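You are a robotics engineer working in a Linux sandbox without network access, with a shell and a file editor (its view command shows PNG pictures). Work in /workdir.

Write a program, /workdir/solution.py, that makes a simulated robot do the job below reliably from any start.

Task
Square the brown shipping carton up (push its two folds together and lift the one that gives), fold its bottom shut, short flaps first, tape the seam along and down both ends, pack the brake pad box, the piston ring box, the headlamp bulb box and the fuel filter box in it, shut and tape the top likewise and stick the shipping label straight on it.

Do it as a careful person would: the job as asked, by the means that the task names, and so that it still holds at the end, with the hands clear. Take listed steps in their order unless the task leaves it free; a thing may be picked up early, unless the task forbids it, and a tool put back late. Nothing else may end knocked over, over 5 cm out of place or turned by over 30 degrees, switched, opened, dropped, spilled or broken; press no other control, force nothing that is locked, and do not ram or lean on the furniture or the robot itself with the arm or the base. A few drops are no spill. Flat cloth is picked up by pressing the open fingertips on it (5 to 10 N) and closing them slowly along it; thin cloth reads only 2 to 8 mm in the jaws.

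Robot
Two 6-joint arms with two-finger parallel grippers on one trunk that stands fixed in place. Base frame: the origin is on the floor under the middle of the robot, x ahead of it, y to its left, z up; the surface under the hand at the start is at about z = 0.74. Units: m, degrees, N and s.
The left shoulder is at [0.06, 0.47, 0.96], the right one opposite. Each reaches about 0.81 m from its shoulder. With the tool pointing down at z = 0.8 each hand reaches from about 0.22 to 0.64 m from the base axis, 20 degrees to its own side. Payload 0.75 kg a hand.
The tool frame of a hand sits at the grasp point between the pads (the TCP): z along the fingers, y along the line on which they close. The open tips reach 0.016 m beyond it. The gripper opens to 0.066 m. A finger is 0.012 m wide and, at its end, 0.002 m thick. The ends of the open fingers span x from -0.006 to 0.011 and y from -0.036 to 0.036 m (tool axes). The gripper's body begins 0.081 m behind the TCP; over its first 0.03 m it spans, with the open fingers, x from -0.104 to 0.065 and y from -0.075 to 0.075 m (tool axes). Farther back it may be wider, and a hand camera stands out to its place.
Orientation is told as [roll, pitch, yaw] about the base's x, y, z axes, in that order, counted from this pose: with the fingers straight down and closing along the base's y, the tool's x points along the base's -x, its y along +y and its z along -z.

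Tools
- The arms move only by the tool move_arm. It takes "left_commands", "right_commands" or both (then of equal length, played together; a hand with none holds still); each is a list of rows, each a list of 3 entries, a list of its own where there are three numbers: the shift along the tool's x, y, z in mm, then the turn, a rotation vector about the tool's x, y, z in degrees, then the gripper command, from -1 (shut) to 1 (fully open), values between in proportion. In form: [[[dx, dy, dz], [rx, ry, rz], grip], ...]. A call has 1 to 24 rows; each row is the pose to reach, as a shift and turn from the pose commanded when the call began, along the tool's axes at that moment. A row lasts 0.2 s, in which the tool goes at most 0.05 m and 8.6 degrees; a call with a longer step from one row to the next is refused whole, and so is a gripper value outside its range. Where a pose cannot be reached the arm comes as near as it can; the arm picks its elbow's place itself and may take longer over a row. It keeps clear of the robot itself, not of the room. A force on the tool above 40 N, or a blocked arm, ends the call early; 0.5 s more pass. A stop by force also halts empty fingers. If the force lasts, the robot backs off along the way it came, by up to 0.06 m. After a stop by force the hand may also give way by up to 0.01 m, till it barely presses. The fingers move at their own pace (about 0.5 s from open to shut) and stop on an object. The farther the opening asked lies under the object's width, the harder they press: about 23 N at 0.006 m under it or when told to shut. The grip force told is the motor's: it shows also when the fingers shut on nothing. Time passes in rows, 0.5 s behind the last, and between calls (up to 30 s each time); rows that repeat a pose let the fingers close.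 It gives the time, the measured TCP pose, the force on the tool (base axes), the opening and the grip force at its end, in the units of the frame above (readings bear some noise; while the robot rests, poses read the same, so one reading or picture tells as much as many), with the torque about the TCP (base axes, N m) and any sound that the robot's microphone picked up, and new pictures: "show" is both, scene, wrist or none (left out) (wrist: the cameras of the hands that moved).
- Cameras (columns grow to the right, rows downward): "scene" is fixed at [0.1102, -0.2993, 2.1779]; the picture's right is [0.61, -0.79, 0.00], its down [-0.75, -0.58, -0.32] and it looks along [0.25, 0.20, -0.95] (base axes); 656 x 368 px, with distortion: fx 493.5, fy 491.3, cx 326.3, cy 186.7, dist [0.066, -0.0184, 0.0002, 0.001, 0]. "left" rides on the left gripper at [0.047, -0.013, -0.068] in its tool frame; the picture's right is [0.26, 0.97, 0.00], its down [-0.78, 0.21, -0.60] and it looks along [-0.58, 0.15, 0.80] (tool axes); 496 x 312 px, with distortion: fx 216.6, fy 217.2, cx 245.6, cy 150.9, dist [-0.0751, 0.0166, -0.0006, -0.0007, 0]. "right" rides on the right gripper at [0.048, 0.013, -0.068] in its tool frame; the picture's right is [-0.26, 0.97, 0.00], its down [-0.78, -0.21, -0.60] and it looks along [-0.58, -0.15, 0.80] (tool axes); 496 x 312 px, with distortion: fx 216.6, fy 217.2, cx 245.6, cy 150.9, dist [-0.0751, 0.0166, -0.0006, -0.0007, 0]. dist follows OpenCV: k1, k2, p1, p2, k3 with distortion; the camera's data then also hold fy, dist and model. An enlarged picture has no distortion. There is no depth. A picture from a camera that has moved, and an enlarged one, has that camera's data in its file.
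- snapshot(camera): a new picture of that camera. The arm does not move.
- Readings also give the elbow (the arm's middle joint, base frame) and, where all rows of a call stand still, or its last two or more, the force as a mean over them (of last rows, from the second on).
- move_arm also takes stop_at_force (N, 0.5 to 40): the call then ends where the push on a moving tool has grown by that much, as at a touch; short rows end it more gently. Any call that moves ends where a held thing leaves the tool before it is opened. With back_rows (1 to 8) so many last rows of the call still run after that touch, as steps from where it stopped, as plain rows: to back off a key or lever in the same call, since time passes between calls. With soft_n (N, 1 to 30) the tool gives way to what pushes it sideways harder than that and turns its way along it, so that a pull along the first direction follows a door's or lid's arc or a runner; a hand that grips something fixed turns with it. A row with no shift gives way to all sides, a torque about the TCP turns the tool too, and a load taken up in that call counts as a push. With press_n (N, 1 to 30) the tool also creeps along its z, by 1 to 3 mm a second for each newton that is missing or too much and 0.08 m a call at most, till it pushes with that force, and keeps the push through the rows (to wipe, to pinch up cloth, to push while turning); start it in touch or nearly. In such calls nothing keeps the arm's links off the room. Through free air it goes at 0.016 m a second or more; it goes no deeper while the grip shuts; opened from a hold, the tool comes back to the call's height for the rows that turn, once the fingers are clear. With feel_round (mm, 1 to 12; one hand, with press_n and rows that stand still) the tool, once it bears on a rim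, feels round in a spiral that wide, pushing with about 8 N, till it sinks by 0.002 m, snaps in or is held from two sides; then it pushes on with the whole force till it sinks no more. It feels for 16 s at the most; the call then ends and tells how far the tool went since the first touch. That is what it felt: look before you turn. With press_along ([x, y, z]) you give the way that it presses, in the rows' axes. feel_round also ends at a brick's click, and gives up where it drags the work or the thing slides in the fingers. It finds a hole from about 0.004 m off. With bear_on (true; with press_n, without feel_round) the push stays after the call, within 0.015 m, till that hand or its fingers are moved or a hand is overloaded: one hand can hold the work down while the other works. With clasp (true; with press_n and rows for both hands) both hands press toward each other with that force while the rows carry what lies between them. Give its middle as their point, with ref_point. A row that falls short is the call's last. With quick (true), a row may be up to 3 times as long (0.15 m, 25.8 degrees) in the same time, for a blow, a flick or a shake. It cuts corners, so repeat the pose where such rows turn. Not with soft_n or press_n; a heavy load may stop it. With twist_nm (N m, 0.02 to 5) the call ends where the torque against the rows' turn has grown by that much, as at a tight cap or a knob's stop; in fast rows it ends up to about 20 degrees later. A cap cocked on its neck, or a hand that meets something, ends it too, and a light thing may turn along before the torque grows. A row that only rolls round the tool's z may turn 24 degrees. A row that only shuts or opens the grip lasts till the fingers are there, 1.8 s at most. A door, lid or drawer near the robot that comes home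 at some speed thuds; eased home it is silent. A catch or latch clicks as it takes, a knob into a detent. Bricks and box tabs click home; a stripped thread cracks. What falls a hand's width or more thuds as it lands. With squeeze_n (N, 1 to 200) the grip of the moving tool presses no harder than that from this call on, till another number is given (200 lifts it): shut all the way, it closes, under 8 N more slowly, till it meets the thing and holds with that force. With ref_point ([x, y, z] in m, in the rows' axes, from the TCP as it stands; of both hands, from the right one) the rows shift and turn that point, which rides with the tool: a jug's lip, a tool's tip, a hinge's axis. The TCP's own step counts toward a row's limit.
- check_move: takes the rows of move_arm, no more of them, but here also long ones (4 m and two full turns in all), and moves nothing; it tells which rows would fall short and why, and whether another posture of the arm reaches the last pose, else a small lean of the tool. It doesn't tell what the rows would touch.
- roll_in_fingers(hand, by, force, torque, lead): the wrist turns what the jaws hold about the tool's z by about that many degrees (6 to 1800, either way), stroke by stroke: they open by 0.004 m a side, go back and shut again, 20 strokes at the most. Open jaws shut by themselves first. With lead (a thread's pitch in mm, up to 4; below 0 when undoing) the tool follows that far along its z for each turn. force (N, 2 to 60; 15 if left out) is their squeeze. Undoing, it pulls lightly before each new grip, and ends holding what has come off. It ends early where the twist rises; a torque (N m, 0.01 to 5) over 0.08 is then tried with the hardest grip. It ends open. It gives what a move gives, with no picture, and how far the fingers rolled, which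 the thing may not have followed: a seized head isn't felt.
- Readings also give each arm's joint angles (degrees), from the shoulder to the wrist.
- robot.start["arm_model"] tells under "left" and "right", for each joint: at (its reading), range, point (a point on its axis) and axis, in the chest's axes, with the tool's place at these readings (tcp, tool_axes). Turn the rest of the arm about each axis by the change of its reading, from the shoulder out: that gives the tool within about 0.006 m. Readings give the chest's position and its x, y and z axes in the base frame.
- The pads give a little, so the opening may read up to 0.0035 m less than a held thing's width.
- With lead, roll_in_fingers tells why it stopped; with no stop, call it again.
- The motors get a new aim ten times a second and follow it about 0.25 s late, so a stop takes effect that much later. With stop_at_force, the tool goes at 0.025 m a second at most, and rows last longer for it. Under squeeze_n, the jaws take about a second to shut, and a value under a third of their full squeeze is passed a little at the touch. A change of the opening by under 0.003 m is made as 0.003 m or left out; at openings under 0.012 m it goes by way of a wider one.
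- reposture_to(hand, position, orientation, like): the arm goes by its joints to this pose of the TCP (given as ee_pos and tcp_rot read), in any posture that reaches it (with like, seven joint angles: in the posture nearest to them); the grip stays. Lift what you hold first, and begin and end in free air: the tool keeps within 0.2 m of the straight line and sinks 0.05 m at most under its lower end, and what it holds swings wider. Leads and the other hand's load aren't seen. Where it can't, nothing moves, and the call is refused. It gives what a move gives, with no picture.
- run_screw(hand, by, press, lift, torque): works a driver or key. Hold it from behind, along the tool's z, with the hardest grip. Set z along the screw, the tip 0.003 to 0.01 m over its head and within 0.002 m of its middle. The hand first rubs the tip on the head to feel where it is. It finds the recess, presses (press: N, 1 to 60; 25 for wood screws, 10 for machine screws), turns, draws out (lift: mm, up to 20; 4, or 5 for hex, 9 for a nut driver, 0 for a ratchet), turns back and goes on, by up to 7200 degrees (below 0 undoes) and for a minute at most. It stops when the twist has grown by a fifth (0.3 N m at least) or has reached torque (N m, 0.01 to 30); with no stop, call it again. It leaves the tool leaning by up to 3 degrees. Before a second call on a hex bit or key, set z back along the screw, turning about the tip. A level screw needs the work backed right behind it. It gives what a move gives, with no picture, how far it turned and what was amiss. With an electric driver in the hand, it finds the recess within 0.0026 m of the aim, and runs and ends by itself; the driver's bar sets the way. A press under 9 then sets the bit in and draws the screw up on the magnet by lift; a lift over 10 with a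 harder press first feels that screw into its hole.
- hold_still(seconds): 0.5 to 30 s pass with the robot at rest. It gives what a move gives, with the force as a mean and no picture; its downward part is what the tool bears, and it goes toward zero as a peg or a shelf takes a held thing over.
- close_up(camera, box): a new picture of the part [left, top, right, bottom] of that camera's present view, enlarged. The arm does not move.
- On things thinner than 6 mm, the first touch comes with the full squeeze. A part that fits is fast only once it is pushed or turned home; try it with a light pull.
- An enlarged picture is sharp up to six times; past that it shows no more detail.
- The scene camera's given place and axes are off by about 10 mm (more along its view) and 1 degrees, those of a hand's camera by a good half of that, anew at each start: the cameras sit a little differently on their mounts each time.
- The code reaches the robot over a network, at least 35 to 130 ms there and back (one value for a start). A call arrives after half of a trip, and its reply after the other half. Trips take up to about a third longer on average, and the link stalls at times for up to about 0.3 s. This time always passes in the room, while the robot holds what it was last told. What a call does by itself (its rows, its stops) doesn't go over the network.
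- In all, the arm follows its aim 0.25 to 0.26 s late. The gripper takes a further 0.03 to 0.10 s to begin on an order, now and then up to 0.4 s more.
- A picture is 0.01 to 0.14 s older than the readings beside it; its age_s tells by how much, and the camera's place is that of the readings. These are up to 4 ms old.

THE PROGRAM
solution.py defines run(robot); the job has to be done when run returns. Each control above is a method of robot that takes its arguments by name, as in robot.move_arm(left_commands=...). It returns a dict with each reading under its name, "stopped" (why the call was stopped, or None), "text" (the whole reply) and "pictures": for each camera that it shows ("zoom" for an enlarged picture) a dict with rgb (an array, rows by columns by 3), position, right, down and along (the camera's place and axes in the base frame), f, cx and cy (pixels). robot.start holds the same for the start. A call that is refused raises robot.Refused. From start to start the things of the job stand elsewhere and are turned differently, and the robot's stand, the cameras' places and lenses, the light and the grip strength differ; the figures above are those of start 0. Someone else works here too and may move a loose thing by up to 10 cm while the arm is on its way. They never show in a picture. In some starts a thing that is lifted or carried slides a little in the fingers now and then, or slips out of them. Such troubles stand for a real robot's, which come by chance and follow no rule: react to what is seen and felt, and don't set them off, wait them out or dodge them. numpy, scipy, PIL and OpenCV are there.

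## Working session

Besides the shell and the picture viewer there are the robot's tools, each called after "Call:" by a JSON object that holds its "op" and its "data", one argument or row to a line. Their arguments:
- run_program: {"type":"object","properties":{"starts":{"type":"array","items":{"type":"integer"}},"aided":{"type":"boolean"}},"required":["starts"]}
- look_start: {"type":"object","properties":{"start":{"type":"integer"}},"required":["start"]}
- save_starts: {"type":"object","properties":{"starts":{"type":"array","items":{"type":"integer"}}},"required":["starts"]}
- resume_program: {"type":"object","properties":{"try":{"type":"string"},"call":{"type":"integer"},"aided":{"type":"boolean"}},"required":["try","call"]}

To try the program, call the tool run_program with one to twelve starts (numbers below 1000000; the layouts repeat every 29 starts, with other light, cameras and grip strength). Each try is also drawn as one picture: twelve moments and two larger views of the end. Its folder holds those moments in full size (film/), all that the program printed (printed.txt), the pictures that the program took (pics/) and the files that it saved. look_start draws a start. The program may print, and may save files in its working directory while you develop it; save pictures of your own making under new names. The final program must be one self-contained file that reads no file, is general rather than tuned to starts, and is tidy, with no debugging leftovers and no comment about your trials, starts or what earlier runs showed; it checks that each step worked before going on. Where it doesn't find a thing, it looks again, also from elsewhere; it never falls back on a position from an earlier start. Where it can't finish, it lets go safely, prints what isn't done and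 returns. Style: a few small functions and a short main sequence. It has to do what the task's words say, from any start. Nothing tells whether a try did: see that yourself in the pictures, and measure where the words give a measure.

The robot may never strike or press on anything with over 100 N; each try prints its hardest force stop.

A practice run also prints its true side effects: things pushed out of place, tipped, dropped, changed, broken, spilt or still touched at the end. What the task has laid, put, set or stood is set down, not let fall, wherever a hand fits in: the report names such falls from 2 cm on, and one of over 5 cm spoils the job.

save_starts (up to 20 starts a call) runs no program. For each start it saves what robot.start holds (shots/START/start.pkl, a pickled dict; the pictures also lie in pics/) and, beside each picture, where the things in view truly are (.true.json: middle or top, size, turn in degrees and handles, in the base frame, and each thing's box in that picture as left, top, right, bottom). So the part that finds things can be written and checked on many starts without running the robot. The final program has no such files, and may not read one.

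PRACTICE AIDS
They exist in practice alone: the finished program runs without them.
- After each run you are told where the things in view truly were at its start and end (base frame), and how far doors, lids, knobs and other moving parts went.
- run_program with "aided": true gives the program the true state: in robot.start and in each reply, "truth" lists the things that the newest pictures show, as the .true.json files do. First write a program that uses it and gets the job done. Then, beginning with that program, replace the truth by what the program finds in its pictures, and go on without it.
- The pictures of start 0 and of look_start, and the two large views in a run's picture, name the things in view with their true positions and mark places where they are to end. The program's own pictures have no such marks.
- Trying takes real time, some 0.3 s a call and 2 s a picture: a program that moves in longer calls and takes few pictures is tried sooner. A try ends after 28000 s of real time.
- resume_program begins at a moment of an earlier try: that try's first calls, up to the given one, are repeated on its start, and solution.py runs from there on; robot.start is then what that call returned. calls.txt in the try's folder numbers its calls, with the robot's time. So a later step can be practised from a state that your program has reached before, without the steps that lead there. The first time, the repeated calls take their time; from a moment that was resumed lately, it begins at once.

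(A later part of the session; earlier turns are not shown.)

```bash
cd /workdir && cat src/things.py src/see.py
```

```text
# ---------------------------------------------------------------- the things

NEAR, FAR, RIGHT_FLAP, LEFT_FLAP = range(4)
SHORT_FLAPS, LONG_FLAPS = {LEFT: FAR, RIGHT: NEAR}, {LEFT: LEFT_FLAP, RIGHT: RIGHT_FLAP}
FLAP, FACE, FLOOR = 0.086, 0.053, -0.045
SPRUNG = (90, 90, 53, 53)  # where the flaps come to rest once they have been shut
FLAT = 2  # the angle between the walls of the carton as it comes
FLAT_TOP = TABLE + 0.011  # its height under a fingertip in the middle of either half
BOARD, SPARES_BOARD = TABLE + 0.009, vec(0.34, 0.21)
BRAKE, RING, BULB, FILTER = 'brake pad box', 'piston ring box', 'headlamp bulb box', 'fuel filter box'
GOODS = {BRAKE: vec(0.085, 0.052, 0.03), RING: vec(0.075, 0.055, 0.022),
         BULB: vec(0.078, 0.04, 0.04), FILTER: vec(0.088, 0.038, 0.038)}
LABEL, FEEDER, GUN_LEVEL = vec(0.114, 0.076), TABLE + 0.084, TABLE + 0.038
# The gun's frame lies in its roller, with x from the handle to the roller and z up when it lies on its side.
GUN_HANDLE = vec(-0.234, 0.035, 0)
GUN_GRIP = pose(vec(-0.184, 0.035, -0.018), lean(0, 10, 180))
GUN_HELD = pose(vec(-0.188, 0.035, -0.014), lean(0, 45.5, 180))  # lifted, it swings until the handle rests on the hand


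@dataclass(frozen=True)
class Carton:
    """The carton, with the end that is worked on up or, when it lies, toward the robot."""
    x: float
    y: float
    az: float
    shear: float = 90
    lying: bool = False
    based: bool = False  # whether the other end is shut
    flaps: tuple = (0, 0, 0, 0)
    taped: bool = False

    @property
    def level(self):
        """The frame in its middle with x along the seam and z up."""
        height = 0.004 + 0.085 * np.sin(np.radians(self.shear)) if self.lying else FACE if self.based else 0.137
        return pose(vec(self.x, self.y, TABLE + height), turn(Z, self.az))

    @property
    def frame(self):
        """The frame in its middle with x along the seam and z toward the end that is worked on."""
        return self.level @ pose(0 * Z, turn(X, -90 * self.lying))

    @property
    def shut(self):
        return min(self.flaps[2:]) > 78

    @property
    def half_length(self):
        return 0.124 + 0.085 * abs(np.cos(np.radians(self.shear)))

    def point(self, along, across, up):
        return at(self.level, (along, across, up))

    def hinge(self, flap):
        """The frame in the middle of a flap's hinge, with x out of the carton and y along the hinge."""
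        side = 1 if flap in (FAR, LEFT_FLAP) else -1
        if flap in (NEAR, FAR):
            middle, out = vec(0.12 * side, 0, 0.047), self.shear - 90 * side
        else:
            middle, out = 0.085 * side * heading(self.shear) + 0.051 * Z, 90 * side
        return self.frame @ pose(middle + 0.002 * heading(out), turn(Z, out))

    def on_flap(self, flap, angle, radius, off=0.0):
        """A point this far from a flap's hinge and `off` its outer face, were it folded by this angle."""
        return at(self.hinge(flap), turn(Y, -angle) @ vec(off, 0, radius))

    def bounds(self):
        skew, spread = np.radians(self.shear), FLAP * np.sin(np.radians(max(0, -min(self.flaps))))
        top = FACE + (0 if min(self.flaps) > 85 else FLAP)
        bottom = FACE + (0 if self.based else FLAP)
        return (backed(self.frame, (bottom - top) / 2),
                vec(self.half_length, 0.004 + 0.085 * np.sin(skew) + spread, (top + bottom) / 2))


def panel(frame, xs, ys):
    """The corners of a rectangle in a frame's xy plane."""
    return at(frame, [(xs[i], ys[j], 0) for i, j in ((0, 0), (1, 0), (1, 1), (0, 1))])


def sheet(size, frame=np.eye(4)):
    return panel(frame, size[0] * vec(-0.5, 0.5), size[1] * vec(-0.5, 0.5))


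def block(size):
    return [sheet(np.roll(size, -k - 1), pose(side * size[k] / 2 * axis, np.roll(np.eye(3), -k - 1, 1)))
            for k, axis in enumerate((X, Y, Z)) for side in (-1, 1)]


def circle(centre, radius):
    """Slivers along a level circle."""
    return [panel(pose(centre, turn(Z, az)), (radius, radius + 1e-4), radius * vec(-0.2, 0.2)) for az in np.arange(0, 360, 22.5)]


def carton_faces(carton, eye):
    """The walls and flaps, each on the side of the card that faces the eye; tape hides the seam."""
    sealed = carton.taped and carton.shut
    faces = [sheet(size, carton.frame @ pose(FACE * Z)) for size in ((0.236, 0.178), (0.24, 0.048)) if sealed]
    for flap in (FAR, RIGHT_FLAP) if carton.shear == FLAT else range(4):
        (half, depth), angle = (0.085, 0.094) if flap in (NEAR, FAR) else (0.12, 0.102), carton.flaps[flap]
        wall = carton.hinge(flap) @ pose(0 * Z, turn(Y, -90))
        parts = [(wall, (-depth, 0), half)] + [(wall, (-depth - FLAP, -depth), half - 0.003)] * (not carton.based)
        parts += [(wall @ pose(0 * Z, turn(Y, -angle)), (-0.002 * (angle > 70), FLAP), half - 0.003)] * (not sealed)
        for frame, xs, width in parts:
            faces.append(panel(backed(frame, 0.002 * np.sign(frame[:3, 2] @ (frame[:3, 3] - eye))), xs, (-width, width)))
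    return faces


def gun_faces():
    roll = [face for up, radius in ((0.025, 0.054), (0.025, 0.037), (-0.024, 0.054)) for face in circle(vec(-0.104, 0.061, up), radius)]
    plate = [(x, y, -0.029) for x, y in ((-0.178, 0.017), (0, -0.003), (-0.073, 0.074), (-0.178, 0.074))]
    return [*block(vec(0.125, 0.02, 0.032)) + vec(-0.229, 0.035, 0), *roll, plate]


# ---------------------------------------------------------------- seeing

SCENE = 'scene'
DIRECTIONS, BLURS = 12, (1, 2.5, 6, 15)
FINE, MEDIUM, COARSE = range(3)
USUAL_ERRORS = np.concatenate([(0.004, 0.004, 0.008, 0.5, 0.5, 0.5)] * 2 + [(0.01, 0.01, 0.015, 1, 1, 1)]  # of the cameras' mounts,
                              + [(1.3, 0.8, 0.8, 2.5, 1.5, 2.5)] * 2 + [(0.03, 0.03, 3)])  # the joints and the carton's place
HUES = {BRAKE: (8, 16, 0.25), RING: (140, 30, 0.25), BULB: (81, 13, 0.58), FILTER: (-130, 35, 0.1)}  # middle, half width, least depth


def place_of(frame):
    return vec(*frame[:2, 3], azimuth(frame[:3, 0]))


def second(pair):
    return pair[1]


def camera_frame(picture):
    return pose(picture['position'], np.column_stack([picture[axis] for axis in ('right', 'down', 'along')]))


def in_sight(eye, points, faces):
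    """Which points no face hides."""
    origins, sides, rays = faces[:, 0] - eye, faces[:, (1, 3)] - faces[:, :1], points - eye
    normals = np.cross(sides[:, 0], sides[:, 1])
    shares = (origins * normals).sum(1) / (rays @ normals.T + 1e-15)
    hidden = (1 - shares) * norm(rays, axis=1, keepdims=True) > 0.0035
    for side in sides.swapaxes(0, 1):
        hidden &= np.abs((shares * (rays @ side.T) - (origins * side).sum(1)) / (side ** 2).sum(1) - 0.5) < 0.5
    return ~hidden.any(1)


class View:
    """A picture, freed of distortion, and the place of its camera. A shape is a function from values to faces."""

    def __init__(self, picture, frame):
        self.focal, self.centre = vec(picture['f'], picture.get('fy', picture['f'])), vec(picture['cx'], picture['cy'])
        lens = np.vstack([np.c_[np.diag(self.focal), self.centre], Z])
        self.rgb = cv2.undistort(picture['rgb'], lens, picture.get('dist', np.zeros(5))).astype(np.float32)
        self.frame, self.covered = frame, np.zeros(self.rgb.shape[:2], np.uint8)

    @property
    def eye(self):
        return self.frame[:3, 3]

    def pixels(self, points):
        local = at(inv(self.frame), points)
        return local[..., :2] / np.maximum(local[..., 2:], 0.01) * self.focal + self.centre

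    def on_level(self, pixel, height):
        """Where the ray through a pixel meets a level plane."""
        ray = self.frame[:3, :3] @ np.append((pixel - self.centre) / self.focal, 1)
        return self.eye + ray * (height - self.eye[2]) / ray[2]

    @staticmethod
    def sample(image, pixels):
        return cv2.remap(image, np.float32(pixels).reshape(1, -1, 2), None, cv2.INTER_NEAREST)[0]

    @cached_property
    def colour(self):
        """Brightness, red against green and green against blue, as logarithms so that shade changes only the first."""
        red, green, blue = cv2.split(np.log(cv2.GaussianBlur(self.rgb, (0, 0), 0.8) + 12))
        return cv2.merge([green, red - green, green - blue])

    @cached_property
    def edges(self):
        """For each blur and direction, how much more edge there is at a pixel than around it: a step, a crease or a row of flutes."""
        def slope(image, x, y):
            return cv2.filter2D(image, -1, (x * np.outer((1, 2, 1), (-1, 0, 1)) + y * np.outer((-1, 0, 1), (1, 2, 1))) / 8)

        colour, spots = self.colour * np.float32((1, 2, 2)), np.dstack(np.meshgrid(*[np.arange(-8.0, 9)] * 2))
        maps = np.zeros((3, DIRECTIONS, *np.add(self.covered.shape, 2)), np.float16)
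        for k, (x, y, _) in enumerate(heading(np.arange(0, 180, 180 / DIRECTIONS))):
            line, ripple = np.exp(-(spots @ (x, y)) ** 2 - (spots ** 2).sum(2) / 32), slope(colour[..., 0], y, -x)
            step, mean, size = (cv2.filter2D(image, -1, line / line.sum()) for image in (slope(colour, x, y), ripple, np.abs(ripple)))
            edge = np.hypot(norm(step, axis=2), 2 * slope(step[..., 0], x, y)) + 1.5 * (size - np.abs(mean))
            edge /= cv2.GaussianBlur(edge, (0, 0), 3) + 2 * np.median(edge)
            blurred = [cv2.GaussianBlur(edge, (0, 0), blur) for blur in BLURS]
            maps[:, k, 1:-1, 1:-1] = [(1 - self.covered) * (fine - coarse - least)
                                      for fine, coarse, least in zip(blurred, blurred[1:], (0.04, 0.02, 0))]
        return maps

    def outline(self, faces):
        """Points every few pixels on the edges in sight, as mixtures of the corners, with their directions and weights."""
        corners = np.reshape(faces, (-1, 3))
        first = np.arange(len(corners))
        last = first + np.where(first % 4 == 3, -3, 1)
        ways = self.pixels(corners[last]) - self.pixels(corners[first])
        counts = np.minimum(norm(ways, axis=1) / 6, 50).round().astype(int)
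        edges = np.repeat(first, counts)
        shares = ((np.arange(len(edges)) - (counts.cumsum() - counts)[edges] + 0.5) / counts[edges])[:, None]
        mix = np.eye(len(corners))[edges] * (1 - shares) + np.eye(len(corners))[last[edges]] * shares
        directions = np.round((azimuth(ways.T) + 90) * DIRECTIONS / 180).astype(int)[edges] % DIRECTIONS
        seen = in_sight(self.eye, mix @ corners, np.array(faces))
        pixels = self.pixels(mix[seen] @ corners)
        return mix[seen], directions[seen], 1 / KDTree(pixels).query_ball_point(pixels, 4.5, return_length=True)

    def scorer(self, shape, values, units, level):
        """A function that tells how well the shape's edges show after steps from these values, taken as linear in them."""
        mix, directions, weights = self.outline(shape(values))
        here, *moved = (self.pixels(mix @ np.reshape(shape(values + step / 10), (-1, 3))) for step in (0, *units))
        slopes, (_, height, width) = np.reshape([10 * (pixels - here) for pixels in moved], (len(units), here.size)), self.edges[level].shape

        def score(steps):
            pixels = np.clip(here + (steps @ slopes).reshape(len(steps), -1, 2) + 1.5, 0, (width - 1, height - 1)).astype(int)
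            return self.edges[level].take((directions * height + pixels[..., 1]) * width + pixels[..., 0]) @ weights

        return score

    def support(self, faces):
        return self.scorer(lambda _: faces, 0, [], FINE)(np.zeros((1, 0)))[0]

    def improve(self, shape, values, spread, level, cost=lambda values: 0, count=200):
        """A random search that narrows in on better values."""
        score, random = self.scorer(shape, values, np.diag(spread), level), np.random.default_rng(0)
        best, cloud = 0 * spread, np.eye(len(spread))
        for _ in range(5):
            steps = np.vstack([best, best + random.normal(size=(count, len(cloud))) @ cloud])
            elite = steps[np.argsort(cost(values + steps * spread) - score(steps))[:count // 10]]
            best, cloud = elite[0], (elite - elite.mean(0)) / np.sqrt(len(elite) / 1.5)
        return values + best * spread

    def refine(self, shape, values, spread, **options):
        for level, share in ((MEDIUM, 1), (MEDIUM, 0.5), (FINE, 0.3), (FINE, 0.15)):
            values = self.improve(shape, values, share * vec(*spread), level, **options)
        return values

    def search(self, shape, guesses, reach, spread, cost=lambda values: 0):
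        """The best values within reach of any of these guesses, which begin with x and y."""
        step, units = 5 * norm(self.eye - (*guesses[0][:2], TABLE)) / self.focal[0], np.eye(len(spread))[:2]
        grid, found = np.array(list(product(*(np.arange(-size, size, step) for size in reach)))), []
        for values in guesses:
            scores = self.scorer(shape, values, units * step, COARSE)(grid / step)
            for _ in range(3):
                found.append((scores.max(), values + grid[scores.argmax()] @ units))
                scores[norm(grid - grid[scores.argmax()], axis=1) < 3 * step] = -np.inf
        starts = [guesses[0]] + [values for _, values in sorted(found, key=lambda entry: -entry[0])[:6]]
        fits = [self.refine(shape, values, spread, cost=cost) for values in starts]
        return max(fits, key=lambda values: self.support(shape(values)) - cost(values))

    def find(self, model, height, guess, reach, turns, doubt=0.004):
        """The frame of a thing that lies level at this height, and the picture's support for it; the camera's height is in some doubt."""
        def frame(values):
            point = vec(*values[:2], height)
            return pose(point + values[3] * (self.eye - point) / (self.eye[2] - height), turn(Z, values[2]))

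        guesses = [vec(*guess, 0) + (0, 0, az, 0) for az in turns]
        best = frame(self.search(lambda values: at(frame(values), model), guesses, reach, (0.008, 0.008, 4, doubt),
                                 lambda values: 0.5 * (values[..., 3] / doubt) ** 2))
        return pose((*best[:2, 3], height), best[:3, :3]), self.support(at(best, model))

    def flat_carton(self):
        flat = Carton(0, 0, 0, FLAT, True)
        model = at(inv(flat.level), carton_faces(flat, Z))
        frame, support = self.find(model, flat.level[2, 3], vec(0.43, 0, 95), (0.14, 0.22), range(-21, 22, 7), 0.02)
        return Carton(*place_of(frame), FLAT, True), support

    def carton(self, guess, loose=(), reach=0.11):
        """The carton of this kind that fits best, and how well; the loose flaps may stand anyhow."""
        def state(values):
            return replace(guess, x=values[0], y=values[1], az=values[2], shear=values[3], flaps=tuple(values[4:]))

        def shape(values):
            return carton_faces(state(values), self.eye)

        def cost(values):
            return np.abs(values - first) @ vec(20, 20, 0.05, 0.03, *(0.04 if flap in loose else 0.25 for flap in range(4)))

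        def merit(values):
            return self.support(shape(values)) - cost(values)

        first, steps = vec(guess.x, guess.y, guess.az, guess.shear, *guess.flaps), np.eye(8)
        spread = vec(0.006, 0.006, 3, *[5 * (guess.shear != FLAT and not guess.shut)] * 5)
        skews = (0,) if guess.based or guess.shut or guess.shear == FLAT else (0, -12, 12)
        guesses = [first + az * steps[2] + skew * steps[3] for az in (0, -7, 7, -14, 14, -21, 21) for skew in skews]
        best = self.search(shape, guesses, (reach, reach), spread, cost)
        for flap in () if guess.shut else loose:
            best = max([best] + [best + (angle - best[4 + flap]) * steps[4 + flap] for angle in range(-48, 106, 3)], key=merit)
        best = self.refine(shape, best, spread / 2, cost=cost)
        return state(best), merit(best)

    def patches(self, mask, height):
        """The place and length of each patch in a mask, taken to lie at this height."""
        mask = cv2.morphologyEx(mask * (1 - self.covered), cv2.MORPH_OPEN, np.ones((3, 3)))
        for contour in cv2.findContours(mask, cv2.RETR_EXTERNAL, cv2.CHAIN_APPROX_SIMPLE)[0]:
            middle, size, az = cv2.minAreaRect(np.float32([self.on_level(pixel, height)[:2] for pixel in contour[:, 0]]))
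            yield vec(*middle, az + 90 * (size[1] > size[0])), max(size)

    def box(self, name, floor):
        """The frame of a box that stands at this level, and how well its edges and its colour show."""
        def merit(frame, support):
            top = at(frame, size * list(product(np.linspace(-0.4, 0.4, 7), np.linspace(-0.4, 0.4, 7), [0.5])))
            return support * norm(frame[:3, 3] - self.eye) / 0.23 * min(1, 2.5 * self.sample(mask, self.pixels(top)).mean())

        (hue, width, least), size, tint = HUES[name], GOODS[name], self.colour[..., 1] + 1j * self.colour[..., 2]
        mask = np.uint8((np.abs(wrapped(np.angle(tint, deg=True) - hue)) < width) & (np.abs(tint) > least))
        fits = [self.find(block(size), floor + size[2] / 2, guess, (0.025, 0.025), (0, -12, 12, 90))
                for guess, length in self.patches(mask, floor + size[2]) if 0.3 < length / size[0] < 2]
        return max(((frame, merit(frame, support)) for frame, support in fits), key=second, default=(None, 0))

    def gun(self, guess, reach):
        return self.find(gun_faces(), GUN_LEVEL, guess, reach, (0, -10, 10, -20, 20))

    def label(self, height, guess, reach):
        """The label's frame and how well it shows, by its edges and by being the brightest thing round."""
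        frame, support = self.find([sheet(LABEL)], height, guess, reach, (0, -8, 8))
        rims = vec(*LABEL, 0) * [[(along, across, 0) for along in np.linspace(0, 0.4, 5)] for across in (-0.44, 0.44)]
        inner, outer = min(self.tint(at(frame, rim))[0] for rim in rims), self.tint(at(frame, np.vstack(rims) * (1, 1.3, 0)))[0]
        return frame, support * (inner > outer + 0.25)

    def tint(self, points):
        return np.median(self.sample(self.colour, self.pixels(points)), axis=0)

    def contrast(self, spot):
        """How far the colour of the seam stands out from the card to either side, at a frame on the seam with z out of the card."""
        patch = at(spot, list(product(np.linspace(-0.005, 0.005, 4), np.linspace(-0.006, 0.006, 5), [0])))
        return min(norm((self.tint(patch + 0.01 * side) - self.tint(patch + 0.04 * side)) * (0.3, 1, 1)) for side in (spot[:3, 1], -spot[:3, 1]))

    def sighting(self, carton):
        """The flat carton's frame as this picture has it, free in all six ways."""
        def frame(values):
            return shifted(nudge(vec(0, 0, *values[2:])) @ pose(0 * Z, turn(Z, carton.az)), vec(*values[:2], carton.level[2, 3]))

        model = at(inv(carton.level), carton_faces(carton, self.eye))
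        return frame(self.search(lambda values: at(frame(values), model), [vec(carton.x, carton.y, 0, 0, 0, az) for az in (0, -5, 5)],
                                 (0.06, 0.06), (0.005, 0.005, 0.008, 2.5, 2.5, 2)))

    def snapped(self, carton, frame):
        """Points on the edges of a carton in this frame, the nearest spots on edges of the picture, and the normals there."""
        model = at(inv(carton.level), carton_faces(carton, self.eye))
        mix, directions, _ = self.outline(at(frame, model))
        points, normals = mix @ model.reshape(-1, 3), heading(directions * 180 / DIRECTIONS)[:, :2]
        spots = self.pixels(at(frame, points))[:, None] + np.linspace(-4, 4, 33)[:, None] * normals[:, None]
        places = [directions[:, None] + 0 * spots[..., 0], spots[..., 1] + 1, spots[..., 0] + 1]
        strength = map_coordinates(np.float32(self.edges[FINE]), places, order=1)
        clear = strength.max(1) > 0.1
        return points[clear], spots[clear, strength[clear].argmax(1)], normals[clear]


class Sight:
    """The three cameras and where they truly sit: the scene camera in the room, the others on the hands."""

    def __init__(self, robot, arms):
        self.robot, self.arms, self.whole = robot, arms, robot.start['pictures'][SCENE]
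        self.mounts = {hand: inv(arms.pose(hand)) @ camera_frame(robot.start['pictures'][hand]) for hand in SIDE}
        self.mounts[SCENE] = camera_frame(self.whole)

    def hidden(self, points, centres, radii):
        """Which points these balls hide from the scene camera."""
        eye = self.mounts[SCENE][:3, 3]
        rays = (points - eye) / norm(points - eye, axis=1, keepdims=True)
        return (norm(np.cross(rays[:, None], centres - eye), axis=-1) < radii + 0.025).any(1)

    def scene(self, middle, radius):
        """An enlarged view of what lies round a point, with the arms masked."""
        view = View(self.whole, self.mounts[SCENE])
        centre, half = view.pixels(middle), radius * view.focal[0] / norm(middle - view.eye) * vec(1, 0.75)
        box = np.clip([centre - half, centre + half], 0, view.covered.shape[::-1]).astype(int).ravel().tolist()
        view = View(self.robot.close_up(camera=SCENE, box=box)['pictures']['zoom'], self.mounts[SCENE])
        for centres, radii in (arm_balls(hand, self.arms.joints(hand)) for hand in SIDE):
            for pixel, size in zip(view.pixels(centres), radii * view.focal[0] / norm(centres - view.eye, axis=1)):
                cv2.circle(view.covered, pixel.astype(int).tolist(), int(size), 1, -1)
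        return view

    def wrist(self, hand):
        """A view from a hand's camera, with the dark fingers masked."""
        self.arms.wait(0.4)
        view = View(self.robot.snapshot(camera=hand)['pictures'][hand], self.arms.pose(hand) @ self.mounts[hand])
        dark = np.uint8(view.rgb.max(2) < 0.33 * np.percentile(view.rgb.max(2), 95))
        dark[:len(dark) // 4] = 0
        view.covered = cv2.dilate(cv2.morphologyEx(dark, cv2.MORPH_OPEN, np.ones((7, 7))), np.ones((9, 9)))
        return view

    def calibrate(self, carton, shots, touches):
        """Finds the mounts and joint offsets under which all shots and touches agree on the flat carton.

        A shot is a camera, the joint angles of its arm and a view; a touch is the joint angles with the fingertips on the carton.
        """
        def meaning(values):
            *mounts, left, right, (x, y, az) = np.split(values * USUAL_ERRORS, range(6, 31, 6))
            return ({camera: self.mounts[camera] @ nudge(error) for camera, error in zip((LEFT, RIGHT, SCENE), mounts)},
                    {LEFT: left, RIGHT: right}, replace(carton, x=carton.x + x, y=carton.y + y, az=carton.az + az))

        def misses(values):
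            (mounts, offsets, placed), found = meaning(values), []
            for (camera, joints, view), (points, spots, normals) in zip(shots, edges):
                view.frame = mounts[camera] if camera == SCENE else joint_frames(camera, joints + offsets[camera])[2] @ mounts[camera]
                found.append(((view.pixels(at(placed.level, points)) - spots) * normals).sum(1))
            return np.concatenate(found)

        def residuals(values):
            pixels, offsets = misses(values), meaning(values)[1]
            gaps = [tip_height(joint_frames(hand, touches[hand] + offsets[hand])[2]) - FLAT_TOP for hand in SIDE]
            return np.r_[values, pixels / (1 + pixels ** 2) ** 0.25 / 3, np.divide(gaps, 0.0006)]

        values, frames = 0 * USUAL_ERRORS, []
        for *_, view in shots:
            frames.append(view.sighting(carton))
            view.edges = view.edges[:MEDIUM].copy()  # only the fine ones are needed from here on
        for _ in range(3):
            edges = [view.snapped(carton, frame) for (*_, view), frame in zip(shots, frames)]
            values = least_squares(residuals, values).x
            frames = [meaning(values)[2].level] * len(shots)
        if np.median(np.abs(misses(values))) > 1.1:
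            raise Trouble('the views of the carton do not agree')
        self.mounts, offsets, carton = meaning(values)
        self.arms.offsets = {hand: self.arms.offsets[hand] + offsets[hand] for hand in SIDE}
        return carton
```

```bash
cd /workdir && sed -n 1,470p src/job.py
```

```text
# ---------------------------------------------------------------- the job

# For each look at the flat carton: the hand's heading off the arm's, its tilt and roll, and its distance.
VIEWPOINTS = ((60, 55, -160, 0.2), (0, 20, -60, 0.2), (-60, 40, -60, 0.22), (30, 40, 60, 0.22),
              (-30, 40, 0, 0.26), (60, 55, 160, 0.2), (-30, 55, 120, 0.2))


def viewpoint(target, rotation, distance):
    """The pose in which a hand's camera sees a point clear of the open fingers."""
    return pose(target - rotation @ vec(-0.4 * distance, 0, distance), rotation)


def first_found(what, least, fits):
    """The first of these fits that shows well enough; later ones, and the looks that they need, are not made."""
    for found, merit in fits:
        if merit > least:
            return found
    raise Trouble(f'the {what} was not found')


class Job:
    """The robot and what is known of its things."""

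    def __init__(self, robot):
        self.arms = Arms(robot)
        self.sight = Sight(robot, self.arms)
        self.carton = self.place = self.gun = self.gun_home = self.board = self.lane = None
        self.goods, self.bare = {}, []
        self.arms.obstacles = {'table and boards': (pose(vec(0, 0, TABLE)), vec(2, 2, 0.07)),
                               'stand': (pose(vec(-0.1, 0, TABLE)), vec(0.27, 0.6, 0.1)),
                               'back of the table': (pose(vec(0.9, 0, TABLE)), vec(0.2, 1, 0.25))}

    def clear_view(self, frame, half, hands=SIDE):
        """Swings arms aside until they hide nothing of this box from the scene camera."""
        points = at(frame, half * list(product(*(np.linspace(-1, 1, int(size / 0.03) + 2) for size in half))))
        for hand in hands:
            now = self.arms.joints(hand)
            bends = [raised(now, up)[1:3] for up in (0, 15, 35)] + [(12, 77)]
            choices = [vec(swing, *bend, *now[3:]) for swing in np.arange(now[0], -110, -12) for bend in bends]
            choices = [now] + [joints for joints in choices if self.arms.clearance(hand, [joints]) > 0.04]
            self.arms.swing(hand, min(choices, key=lambda joints: self.sight.hidden(points, *arm_balls(hand, joints)).sum()))

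    def peer(self, hand, target, rotation, distance):
        self.arms.grip({hand: OPEN}, 1)
        self.arms.travel(hand, viewpoint(target, rotation, distance))
        return self.sight.wrist(hand)

    def views(self, frame, half, hands=SIDE):
        """Views of a box: from the scene camera, and then from several sides with the nearest of the hands that are free."""
        self.clear_view(frame, half, hands)
        middle = frame[:3, 3]
        yield self.sight.scene(middle, 0.12 + 0.9 * half.max())
        for hand in sorted(hands, key=lambda hand: SIDE[hand] * (0.1 - middle[1]))[:1]:
            for az in (-20, 25):
                yield self.peer(hand, middle, lean(azimuth(middle - SHOULDER[hand]) + az, 10), 0.26)

    def expect(self, **changes):
        self.carton = replace(self.carton, **changes)
        self.arms.obstacles['carton'] = self.carton.bounds()

    def look(self, *others, loose=(), hands=SIDE):
        """Measures the carton anew; it stands as expected or in one of these other ways."""
        frame, half = self.carton.bounds()
        self.expect(**vars(first_found('carton', 6, (max((view.carton(guess, loose) for guess in (self.carton, *others)), key=second)
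                                                     for view in self.views(frame, half + 0.01, hands)))))
        return self.carton

    def confirm(self):
        """With the hands about to take hold, checks that nobody has moved the carton."""
        view = self.sight.scene(self.carton.point(0, 0, 0), 0.3)
        carton, merit = view.carton(self.carton)
        if apart(carton.level, self.carton.level)[0] > 0.012 and merit > 5 + view.support(carton_faces(self.carton, view.eye)):
            self.expect(**vars(carton))
            raise Trouble('the carton was moved')

    def attempt(self, action, what, tries=3, hands=SIDE):
        """Repeats an action until it goes without trouble."""
        for _ in range(tries):
            try:
                return action()
            except Trouble as trouble:
                print(f'Trouble in trying to {what}: {trouble}')
                self.arms.withdraw(hands)
        raise Trouble(f'could not {what}')

    def until(self, done, action, what, tries=3):
        """Repeats an action until its check passes."""
        for _ in range(tries):
            if done():
                return
            with suppress(Trouble):
                self.attempt(action, what, 1)
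        if not done():
            raise Trouble(f'could not {what}')


def work_place(gun, distance):
    """A place on the table beside the tape board that both arms reach, side on to the left shoulder."""
    handle = at(gun, GUN_HANDLE)
    places = [vec(x, y, 0.96) for x in np.arange(max(0.345, handle[0] - 0.022), 0.5, 0.005)
              for y in handle[1] - np.arange(0.235, 0.4, 0.005)]
    best = min(places, key=lambda place: 3 * abs(norm(place - SHOULDER[LEFT]) - distance) + abs(place[0] - 0.38)
               + 5 * max(norm(place - SHOULDER[RIGHT]) - 0.635, 0))
    return dict(x=best[0], y=best[1], az=azimuth(best - SHOULDER[LEFT]) + 99)


def is_easy(arms, hand, frame):
    joints = postures(hand, frame)[0]
    return (0.25 < stretch(hand, frame) < REACH and joint_room(hand, [frame], joints) > 6
            and abs(joints[4]) > 20 and arms.clearance(hand, [joints]) > 0.035)


def find_flat_carton(job):
    carton = first_found('carton', 9, (view.flat_carton() for view in job.views(pose(vec(0.43, 0, TABLE)), vec(0.2, 0.33, 0.02))))
    job.carton, job.arms.obstacles['carton'] = carton, carton.bounds()
    return carton


def feel_carton(job, hand):
    """The joint angles with the fingertips set down on the flat carton."""
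    spot = job.carton.point(0.12 * SIDE[hand], 0, -0.002)
    frame = pose(spot, lean(azimuth(spot - SHOULDER[hand]), 8))
    job.arms.grip({hand: SHUT}, 1)
    job.arms.travel(hand, shifted(frame, 0.04 * Z), frame)
    job.arms.touch({hand: frame})
    joints = job.arms.joints(hand)
    job.arms.withdraw([hand])
    return joints


def calibrate(job):
    """Looks at the flat carton from many sides with both hands, since the joints lie degrees off their readings."""
    arms, carton, shots = job.arms, find_flat_carton(job), []
    arms.grip({LEFT: OPEN, RIGHT: OPEN}, 1)
    for hand, side in SIDE.items():
        target = carton.point(0.06 * side, 0, 0)
        for az, tilt, roll, distance in VIEWPOINTS:
            frame = viewpoint(target, lean(azimuth(target - SHOULDER[hand]) + side * az, tilt, side * roll), distance)
            if is_easy(arms, hand, frame):
                arms.swing(hand, postures(hand, frame)[0])
                view = job.sight.wrist(hand)
                shots.append((hand, arms.joints(hand), view))
        if norm(find_flat_carton(job).point(0.2, 0, 0) - carton.point(0.2, 0, 0)) > 0.012:
            raise Trouble('the carton was moved')
    shots.append((SCENE, None, job.sight.scene(carton.point(0, 0, 0), 0.33)))
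    job.expect(**vars(job.sight.calibrate(carton, shots, {hand: feel_carton(job, hand) for hand in SIDE})))


def find_gun(job, hands=SIDE):
    guess, reach = (vec(0.62, 0.26, 0), (0.14, 0.17)) if job.gun is None else (place_of(job.gun), (0.12, 0.12))
    views = job.views(pose(vec(*guess[:2], TABLE) + (-0.15, 0.04, 0)), vec(0.08, 0, 0.03) + (*reach, 0), hands)
    job.gun = first_found('tape gun', 9, (view.gun(guess, reach) for view in views))


def survey(job):
    job.attempt(lambda: calibrate(job), 'calibrate the arms')
    find_gun(job)
    board = first_found('spares board', 9, (view.find([sheet(SPARES_BOARD)], BOARD, vec(0.48, -0.38, 0), (0.16, 0.18), range(0, 180, 8))
                                            for view in job.views(pose(vec(0.48, -0.38, TABLE)), vec(0.2, 0.24, 0.02))))
    job.gun_home, job.place, job.board = job.gun, work_place(job.gun, 0.52), (board, vec(*SPARES_BOARD / 2, 0.05))


def to_gun(job, points):
    return GUN_HANDLE[1] - at(inv(job.gun), points)[..., 1]


class Squeeze:
    """Where the hands go as the lying carton opens, with its left fold drawn away from the tape gun and toward the right arm."""

    def __init__(self, job):
        self.arms, self.carton = job.arms, job.carton
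        self.along = heading(self.carton.az)
        self.pitch = turn(self.along, -12)  # hands in line with the forearms give way less
        self.first = vec(self.carton.x, self.carton.y, TABLE) + self.along * self.carton.half_length
        self.first_room = to_gun(job, self.first)
        self.last_room = max(self.first_room, 0.22, to_gun(job, vec(0.42, 0.09, 0)))

    def room(self, shear):
        """The sliding has to be over before the right hand bears down."""
        rate = np.clip(2 * (self.last_room - self.first_room), 0.2, 0.32)
        gained = rate * (np.cos(np.radians(max(self.carton.shear, 32))) - np.cos(np.radians(min(shear, 72))))
        return np.clip(self.first_room + gained, self.first_room, self.last_room)

    def wall(self, shear):
        return Z * np.sin(np.radians(shear)) - self.along * np.cos(np.radians(shear))

    def left_fold(self, shear):
        return self.first - self.along * (self.room(shear) - self.first_room)

    def push(self, shear):
        """The force on the right fold: toward the left fold at first, then down the wall so that nothing slides."""
        squeeze = np.interp(shear, (20, 34, 45, 60, 72, 84), (18, 14.5, 11, 8, 6, 0))
        bearing = np.interp(shear, (70, 84, 105, 135), (0, 14, 12, 5))
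        return (squeeze * unit(0.24 * self.along - 0.17 * self.wall(shear))
                + min(bearing, 4) * self.wall(shear + 90) - bearing * self.wall(shear))

    def left(self, shear, share=1.0):
        """The left fingertips as a stop: leaning on the table, their front edge is level with the crease."""
        tilt = min(np.interp(self.room(shear), (0.115, 0.145, 0.17, 0.21), (12, 20, 20, 36)), np.interp(shear, (34, 60), (20, 36)))
        risen = np.interp(shear, (20, 40), (0, 1))
        frame = pose(self.left_fold(shear) + 0.003 * self.along + 0.005 * risen * Z, self.pitch @ lean(self.carton.az + 180, tilt))
        return self.arms.pushing(LEFT, frame, -share * self.push(min(shear, 70)) * (1, 1, 0) - 7 * (share > 0) * (1 - risen) * Z)

    def right(self, shear, share=1.0):
        """The flank of the right fingers on the other fold, rolling over it as it rises."""
        fold = self.left_fold(shear) - 0.244 * self.along + 0.17 * self.wall(shear) + 0.008 * Z
        frame = pose(fold, self.pitch @ lean(self.carton.az, np.interp(shear, (30, 80), (14, -35)), 90))
        return self.arms.pushing(RIGHT, frame @ pose((0, -0.005, 0.013)), share * self.push(shear))

    def both(self, shear, share=1.0):
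        return {LEFT: self.left(shear, share), RIGHT: self.right(shear, share)}

    def parted(self, shear, gap):
        return {LEFT: shifted(self.left(shear, 0), (gap - 0.005) * self.along), RIGHT: shifted(self.right(shear, 0), -gap * self.along)}


def drag(job, shift):
    """Slides the flat carton with the left fingertips."""
    arms, frame = job.arms, pose(job.carton.point(0, 0, 0.007) + 0.02 * unit(shift), lean(job.carton.az + 180, 12))
    arms.grip({LEFT: SHUT}, 1)
    arms.travel(LEFT, shifted(frame, 0.04 * Z))
    arms.touch({LEFT: frame})
    arms.move({LEFT: arms.pushing(LEFT, shifted(frame, shift), 4 * unit(shift) - 7 * Z)}, 0.04)
    arms.move({LEFT: [shifted(frame, shift + height * Z) for height in (0.005, 0.05)]})


def best_shift(job):
    """How the flat carton should slide to be in easy reach, with room for a fingertip between each fold and the board beside it."""
    def merit(shift):
        left, right = (job.carton.point(0, 0, 0) + shift + folds * (side, side, 0) for side in (1, -1))
        left, right = to_gun(job, left) - 0.08, box_distance(right, *job.board)
        room = min(left[4] - 0.018, right[4] - 0.015, left.min() + 0.005, right.min() + 0.005, 0.014)
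        return room + 0.15 * min(left[4], 0.066) - 0.06 * norm(shift) - 0.15 * max(abs(job.carton.x + shift[0] - 0.41), 0.025)

    folds = np.array([(job.carton.half_length, across, 0) for across in np.linspace(-0.14, 0.14, 9)]) @ turn(Z, -job.carton.az)
    return max(np.array(list(product(np.arange(-0.08, 0.06, 0.01), np.arange(-0.06, 0.06, 0.002), [0]))), key=merit)


def land(arms, frames, along):
    """Sets the fingertips on the table beside the folds. One that lands high slides inward: off a board, or dragging the carton from under it."""
    for _ in range(4):
        hand, height = max(arms.touch(frames).items(), key=second)
        if height < TABLE + 0.0065:
            return
        inward = -SIDE[hand] * along
        slid = shifted(frames[hand], 0.009 * inward)
        arms.move({hand: arms.pushing(hand, slid, 4 * inward - 7 * Z)}, 0.02)
        if tip_height(arms.pose(hand)) < height - 0.004:
            frames = {**frames, hand: slid}
        else:
            arms.reach({hand: [shifted(slid, 0.022 * Z), shifted(frames[hand], 0.022 * Z)]})
    arms.touch(frames)


def squeeze_open(job, gap, rise):
    """Pushes the two folds together, lifts the right one and takes it well past square, since card springs back."""
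    arms, squeeze, start = job.arms, Squeeze(job), job.carton.shear
    along, parted = squeeze.along, squeeze.parted(start, gap)

    def push_to(shears, share=1.0):
        """Gives the distance between the hands afterwards."""
        arms.move(together([squeeze.both(shear, share) for shear in shears]), 0.045, 20)
        span = apart(arms.pose(LEFT), arms.pose(RIGHT))[0]
        if span < norm(0.24 * along - 0.17 * squeeze.wall(shears[-1])) - 0.02:
            raise Trouble('a fingertip slipped off its fold')
        return span

    arms.grip({LEFT: SHUT, RIGHT: SHUT}, 1)
    for hand, frame in parted.items():
        arms.travel(hand, shifted(frame, 0.09 * Z), frame, *(squeeze.both(shear)[hand] for shear in sweep(start, 86)))
    arms.reach(lifted(parted, 0.02))
    job.confirm()
    if start < 5:
        land(arms, parted, along)
        arms.lag[RIGHT] += rise * Z
    else:
        arms.reach({RIGHT: parted[RIGHT]})
        arms.touch({LEFT: parted[LEFT]})
    push_to([start], 0.45)
    if start < 20:
        try:
            flat = push_to([start + 7], 0.55)
            push_to([start + 9])
            if flat - push_to([start + 18, start + 32]) < 0.007:
                raise Trouble('the folds did not give')
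        except Trouble:
            arms.move(together([squeeze.both(start + 6, 0.45), lifted(parted, 0.008)]), 0.06)
            raise
        start += 38
    push_to(sweep(min(start, 80), 86, 6))
    short = arms.error(RIGHT, squeeze.right(86, 0)) - arms.error(LEFT, away := squeeze.left(86, 0))
    arms.lag[RIGHT] += np.clip(short @ along, 0, 0.03) * along
    push_to([86])
    arms.move({LEFT: [shifted(away, 0.03 * along + 0.03 * Z), shifted(away, 0.16 * along + 0.17 * Z)]})
    arms.move({RIGHT: [squeeze.right(shear) for shear in sweep(94, 141)]}, 0.05)
    arms.wait(4.5)
    arms.move({RIGHT: [shifted(squeeze.right(135, 0), height * Z) for height in (0.02, 0.12)]}, 0.05)
    middle = squeeze.left_fold(90) - 0.124 * along
    job.expect(x=middle[0], y=middle[1], shear=90)


def is_square(job):
    """The scene camera tells the skew of a lying carton badly, so the right hand's looks into its open end."""
    carton = job.look(*(replace(job.carton, shear=shear) for shear in {FLAT, 25, 57, 90} - {job.carton.shear}))
    if carton.shear > 12:
        view = job.peer(RIGHT, carton.point(0, 0, 0), lean(carton.az - 55, 25), 0.26)
        job.expect(**vars(max((view.carton(replace(carton, shear=shear)) for shear in (carton.shear, 180 - carton.shear)), key=second)[0]))
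    return abs(job.carton.shear - 90) < 12


def square_up(job):
    gaps, rises = cycle((0.008, 0.008, 0.012, 0.012)), cycle((0, 0.005, 0.009))
    job.look()
    if norm(shift := best_shift(job)) > 0.006:
        job.attempt(lambda: drag(job, shift), 'slide the carton')
    job.until(lambda: is_square(job), lambda: squeeze_open(job, next(gaps), next(rises)), 'square the carton up', tries=10)


def turn_up(job):
    """Pinches a short flap of the lying carton and stands it at the work place, that end up."""
    arms, carton = job.arms, job.carton
    goal = replace(carton, lying=False, **job.place)
    sagged = replace(goal, shear=90 if goal.based else 78).hinge(NEAR) @ inv(goal.hinge(NEAR))  # its weight skews an open tube
    goal = sagged @ goal.frame
    pinch = pose(carton.on_flap(NEAR, carton.flaps[NEAR], FLAP - 0.03))
    pinch = inv(carton.frame) @ pose(pinch[:3, 3] + 0.02 * Z, lean(carton.az - 90, 45))
    lifted, above = shifted(carton.frame, 0.06 * Z), shifted(goal, 0.04 * Z)
    way = [shifted(blend(lifted, above, share), 0.045 * np.sin(np.pi * share) * Z) @ pinch for share in np.linspace(0, 1, 9)]
    arms.grip({RIGHT: 0.4}, 1)
    arms.travel(RIGHT, backed(carton.frame @ pinch, 0.08), *way)
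    arms.reach({RIGHT: backed(carton.frame @ pinch, 0.055)})
    job.confirm()
    arms.reach({RIGHT: carton.frame @ pinch}, 0.08)
    arms.grip({RIGHT: SHUT})
    arms.move({RIGHT: way}, 0.2, 42)
    arms.move({RIGHT: shifted(goal @ pinch, 0.003 * Z)}, 0.04)
    arms.grip({RIGHT: 0.2})
    arms.move({RIGHT: backed(arms.goal(RIGHT), 0.08)})
    job.expect(lying=False, **job.place)


def stand_up(job):
    before = job.carton
    job.until(lambda: not job.look(before).lying, lambda: turn_up(job), 'stand the carton up')


def together(steps):
    return {hand: [step[hand] for step in steps] for hand in SIDE}


def lifted(frames, height):
    return {hand: shifted(frame, height * Z) for hand, frame in frames.items()}


def come_down(job, steps, lift=0.07):
    """Lowers both hands to the first of these pairs of poses, in postures that suit them all."""
    arms = job.arms
    for hand, path in together(steps).items():
        arms.travel(hand, shifted(path[0], lift * Z), *path)
    arms.reach(lifted(steps[0], lift / 2 + 0.01))
    job.confirm()
    arms.reach(steps[0], tolerance=0.004)


def pinching_long_flaps(carton, angle):
    return {hand: carton.hinge(flap) @ pose(0 * Z, turn(Y, -angle)) @ pose((FLAP - 0.026) * Z, lean(-90 * SIDE[hand], -22 * SIDE[hand]))
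            for hand, flap in LONG_FLAPS.items()}


def carry_and_spread(job):
    """Pinches both long flaps, takes the carton to the work place, trues it and bends the flaps out of the way."""
    arms, carton = job.arms, job.carton
    goal = replace(carton, shear=90, **job.place)
    past = replace(goal, shear=90 + np.clip(0.8 * (90 - carton.shear), -15, 15))
    angle = min(np.mean(carton.flaps[2:]), -6)
    found = {hand: pinching_long_flaps(carton, min(carton.flaps[flap], -6))[hand] for hand, flap in LONG_FLAPS.items()}
    steps = [found, lifted(found, 0.02), lifted(pinching_long_flaps(past, angle), 0.02)]
    steps += [pinching_long_flaps(past, bent) for bent in sweep(angle, -48)]
    arms.grip({LEFT: 0.4, RIGHT: 0.4}, 1)
    come_down(job, steps)
    arms.grip({LEFT: SHUT, RIGHT: SHUT})
    arms.move(together(steps[1:]), 0.08)
    arms.wait(4)
    if not all(map(arms.holds, SIDE)):
        raise Trouble('a long flap is not between the fingers')
    arms.move(together([pinching_long_flaps(goal, bent) for bent in sweep(-48, -28)]), 0.08)
    arms.grip({LEFT: 0.2, RIGHT: 0.2})
    arms.move({hand: backed(arms.goal(hand), 0.07) for hand in SIDE})
    job.expect(shear=90, flaps=(*carton.flaps[:2], -25, -25), **job.place)


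def in_place(job):
    carton, place = job.look(loose=[flap for flap in LONG_FLAPS.values() if job.carton.flaps[flap] > -18]), job.place
    return (np.hypot(carton.x - place['x'], carton.y - place['y']) < 0.02 and abs(carton.az - place['az']) < 6
            and abs(carton.shear - 90) < 8 and max(carton.flaps[2:]) < -10 and sum(carton.flaps[2:]) < -32)


def spread(job):
    job.until(lambda: in_place(job), lambda: carry_and_spread(job), 'put the carton in place with its long flaps spread')


def folding(carton, flap, angle, force):
    """A force square to a flap."""
    return carton.on_flap(flap, angle, 0, -force) - carton.on_flap(flap, angle, 0)


def jaw_width(angle):
    return np.interp(angle, (62, 95), (0.042, 0.024))


def at_end(carton, hand, tilt, *spot):
    """A hand at a spot on its short flap, leaning in and closing along the seam."""
    flap = SHORT_FLAPS[hand]
    return pose(carton.on_flap(flap, *spot) + 0.008 * heading(carton.az + 90), lean(azimuth(-carton.hinge(flap)[:3, 0]), tilt, -90 * SIDE[hand]))


def bend_in(job):
    """Straddles both short flaps and bends them so far that they spring back to level.

    An upright flap would shove the light carton along, so it is first bent alone, with the other hand against the opposite wall.
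    """
    def placed(hand, angle):
        if hand not in flaps:
            return at_end(carton, hand, 40, 0, -0.02, np.interp(angle - start, (-14, 0), (0.03, 0.003)))
        state = replace(carton, shear=np.interp(angle, (5, 60), (carton.shear, 90)))
        tilt = np.interp(angle, (20, 60, 110, 150), (18, 26, 22, 6))
        return at_end(state, hand, tilt, angle, 0.06, 0.002) @ pose(-SIDE[hand] * jaw_width(angle) / 2 * Y)

    def push(hand, angle):
        force = np.interp(angle - flaps.get(hand, start), (-4, 12), (0, 4.5))
        return folding(carton, SHORT_FLAPS[hand], *((angle, force) if hand in flaps else (0, force * np.interp(angle, (20, 80), (1, 0)))))

    def hands(angle):
        return {hand: placed(hand, angle) for hand in SIDE}

    spread(job)
    arms, carton = job.arms, job.carton
    flaps = {hand: carton.flaps[SHORT_FLAPS[hand]] for hand in (RIGHT, LEFT)}
    flaps = next(({hand: angle} for hand, angle in flaps.items() if angle < 30), flaps)
    start, last = min(flaps.values()), 156 if len(flaps) == 2 else 108
    angles = (start, *sweep(start + 10, last, 15), last)
    arms.grip({hand: opened(jaw_width(start - 14)) if hand in flaps else SHUT for hand in SIDE}, 1)
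    come_down(job, [*map(hands, (start - 14, *angles))])
    for angle in angles:
        arms.grips.update({hand: opened(jaw_width(angle)) for hand in flaps})
        arms.track(hands(angle), {hand: push(hand, angle) for hand in SIDE}, firm=False)
    arms.wait(3.5)
    arms.relax()
    way = [{hand: placed(hand, angle if hand in flaps else start - 14) for hand in SIDE} for angle in sweep(last - 6, 95, 20)]
    arms.move(together([*way, lifted(way[-1], 0.13)]), 0.1)
    rests = {SHORT_FLAPS[hand]: 0.58 * last for hand in flaps}
    job.expect(flaps=tuple(rests.get(flap, angle) for flap, angle in enumerate(carton.flaps)))


def fold_short_flaps(job):
    job.until(lambda: min(job.look(loose=SHORT_FLAPS.values()).flaps[:2]) > 83, lambda: bend_in(job), 'fold the short flaps', tries=6)


def on_top(job, along, across, az=58, tilt=54):
    """The right hand's pose on the shut carton, coming from its right side."""
    return pose(job.carton.point(along, across, FACE + 0.003), lean(job.carton.az + az, tilt))


def bear_on(arms, frame, force):
    height = max(arms.pose(RIGHT)[2, 3] - frame[2, 3], 0.016)
    arms.reach({RIGHT: shifted(frame, height * Z)}, 0.08, 0.004)
    arms.lag[RIGHT][2] = SAG
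    arms.move({RIGHT: [shifted(frame, 0.01 * Z), arms.pushing(RIGHT, frame, -force * Z)]}, 0.04)
```

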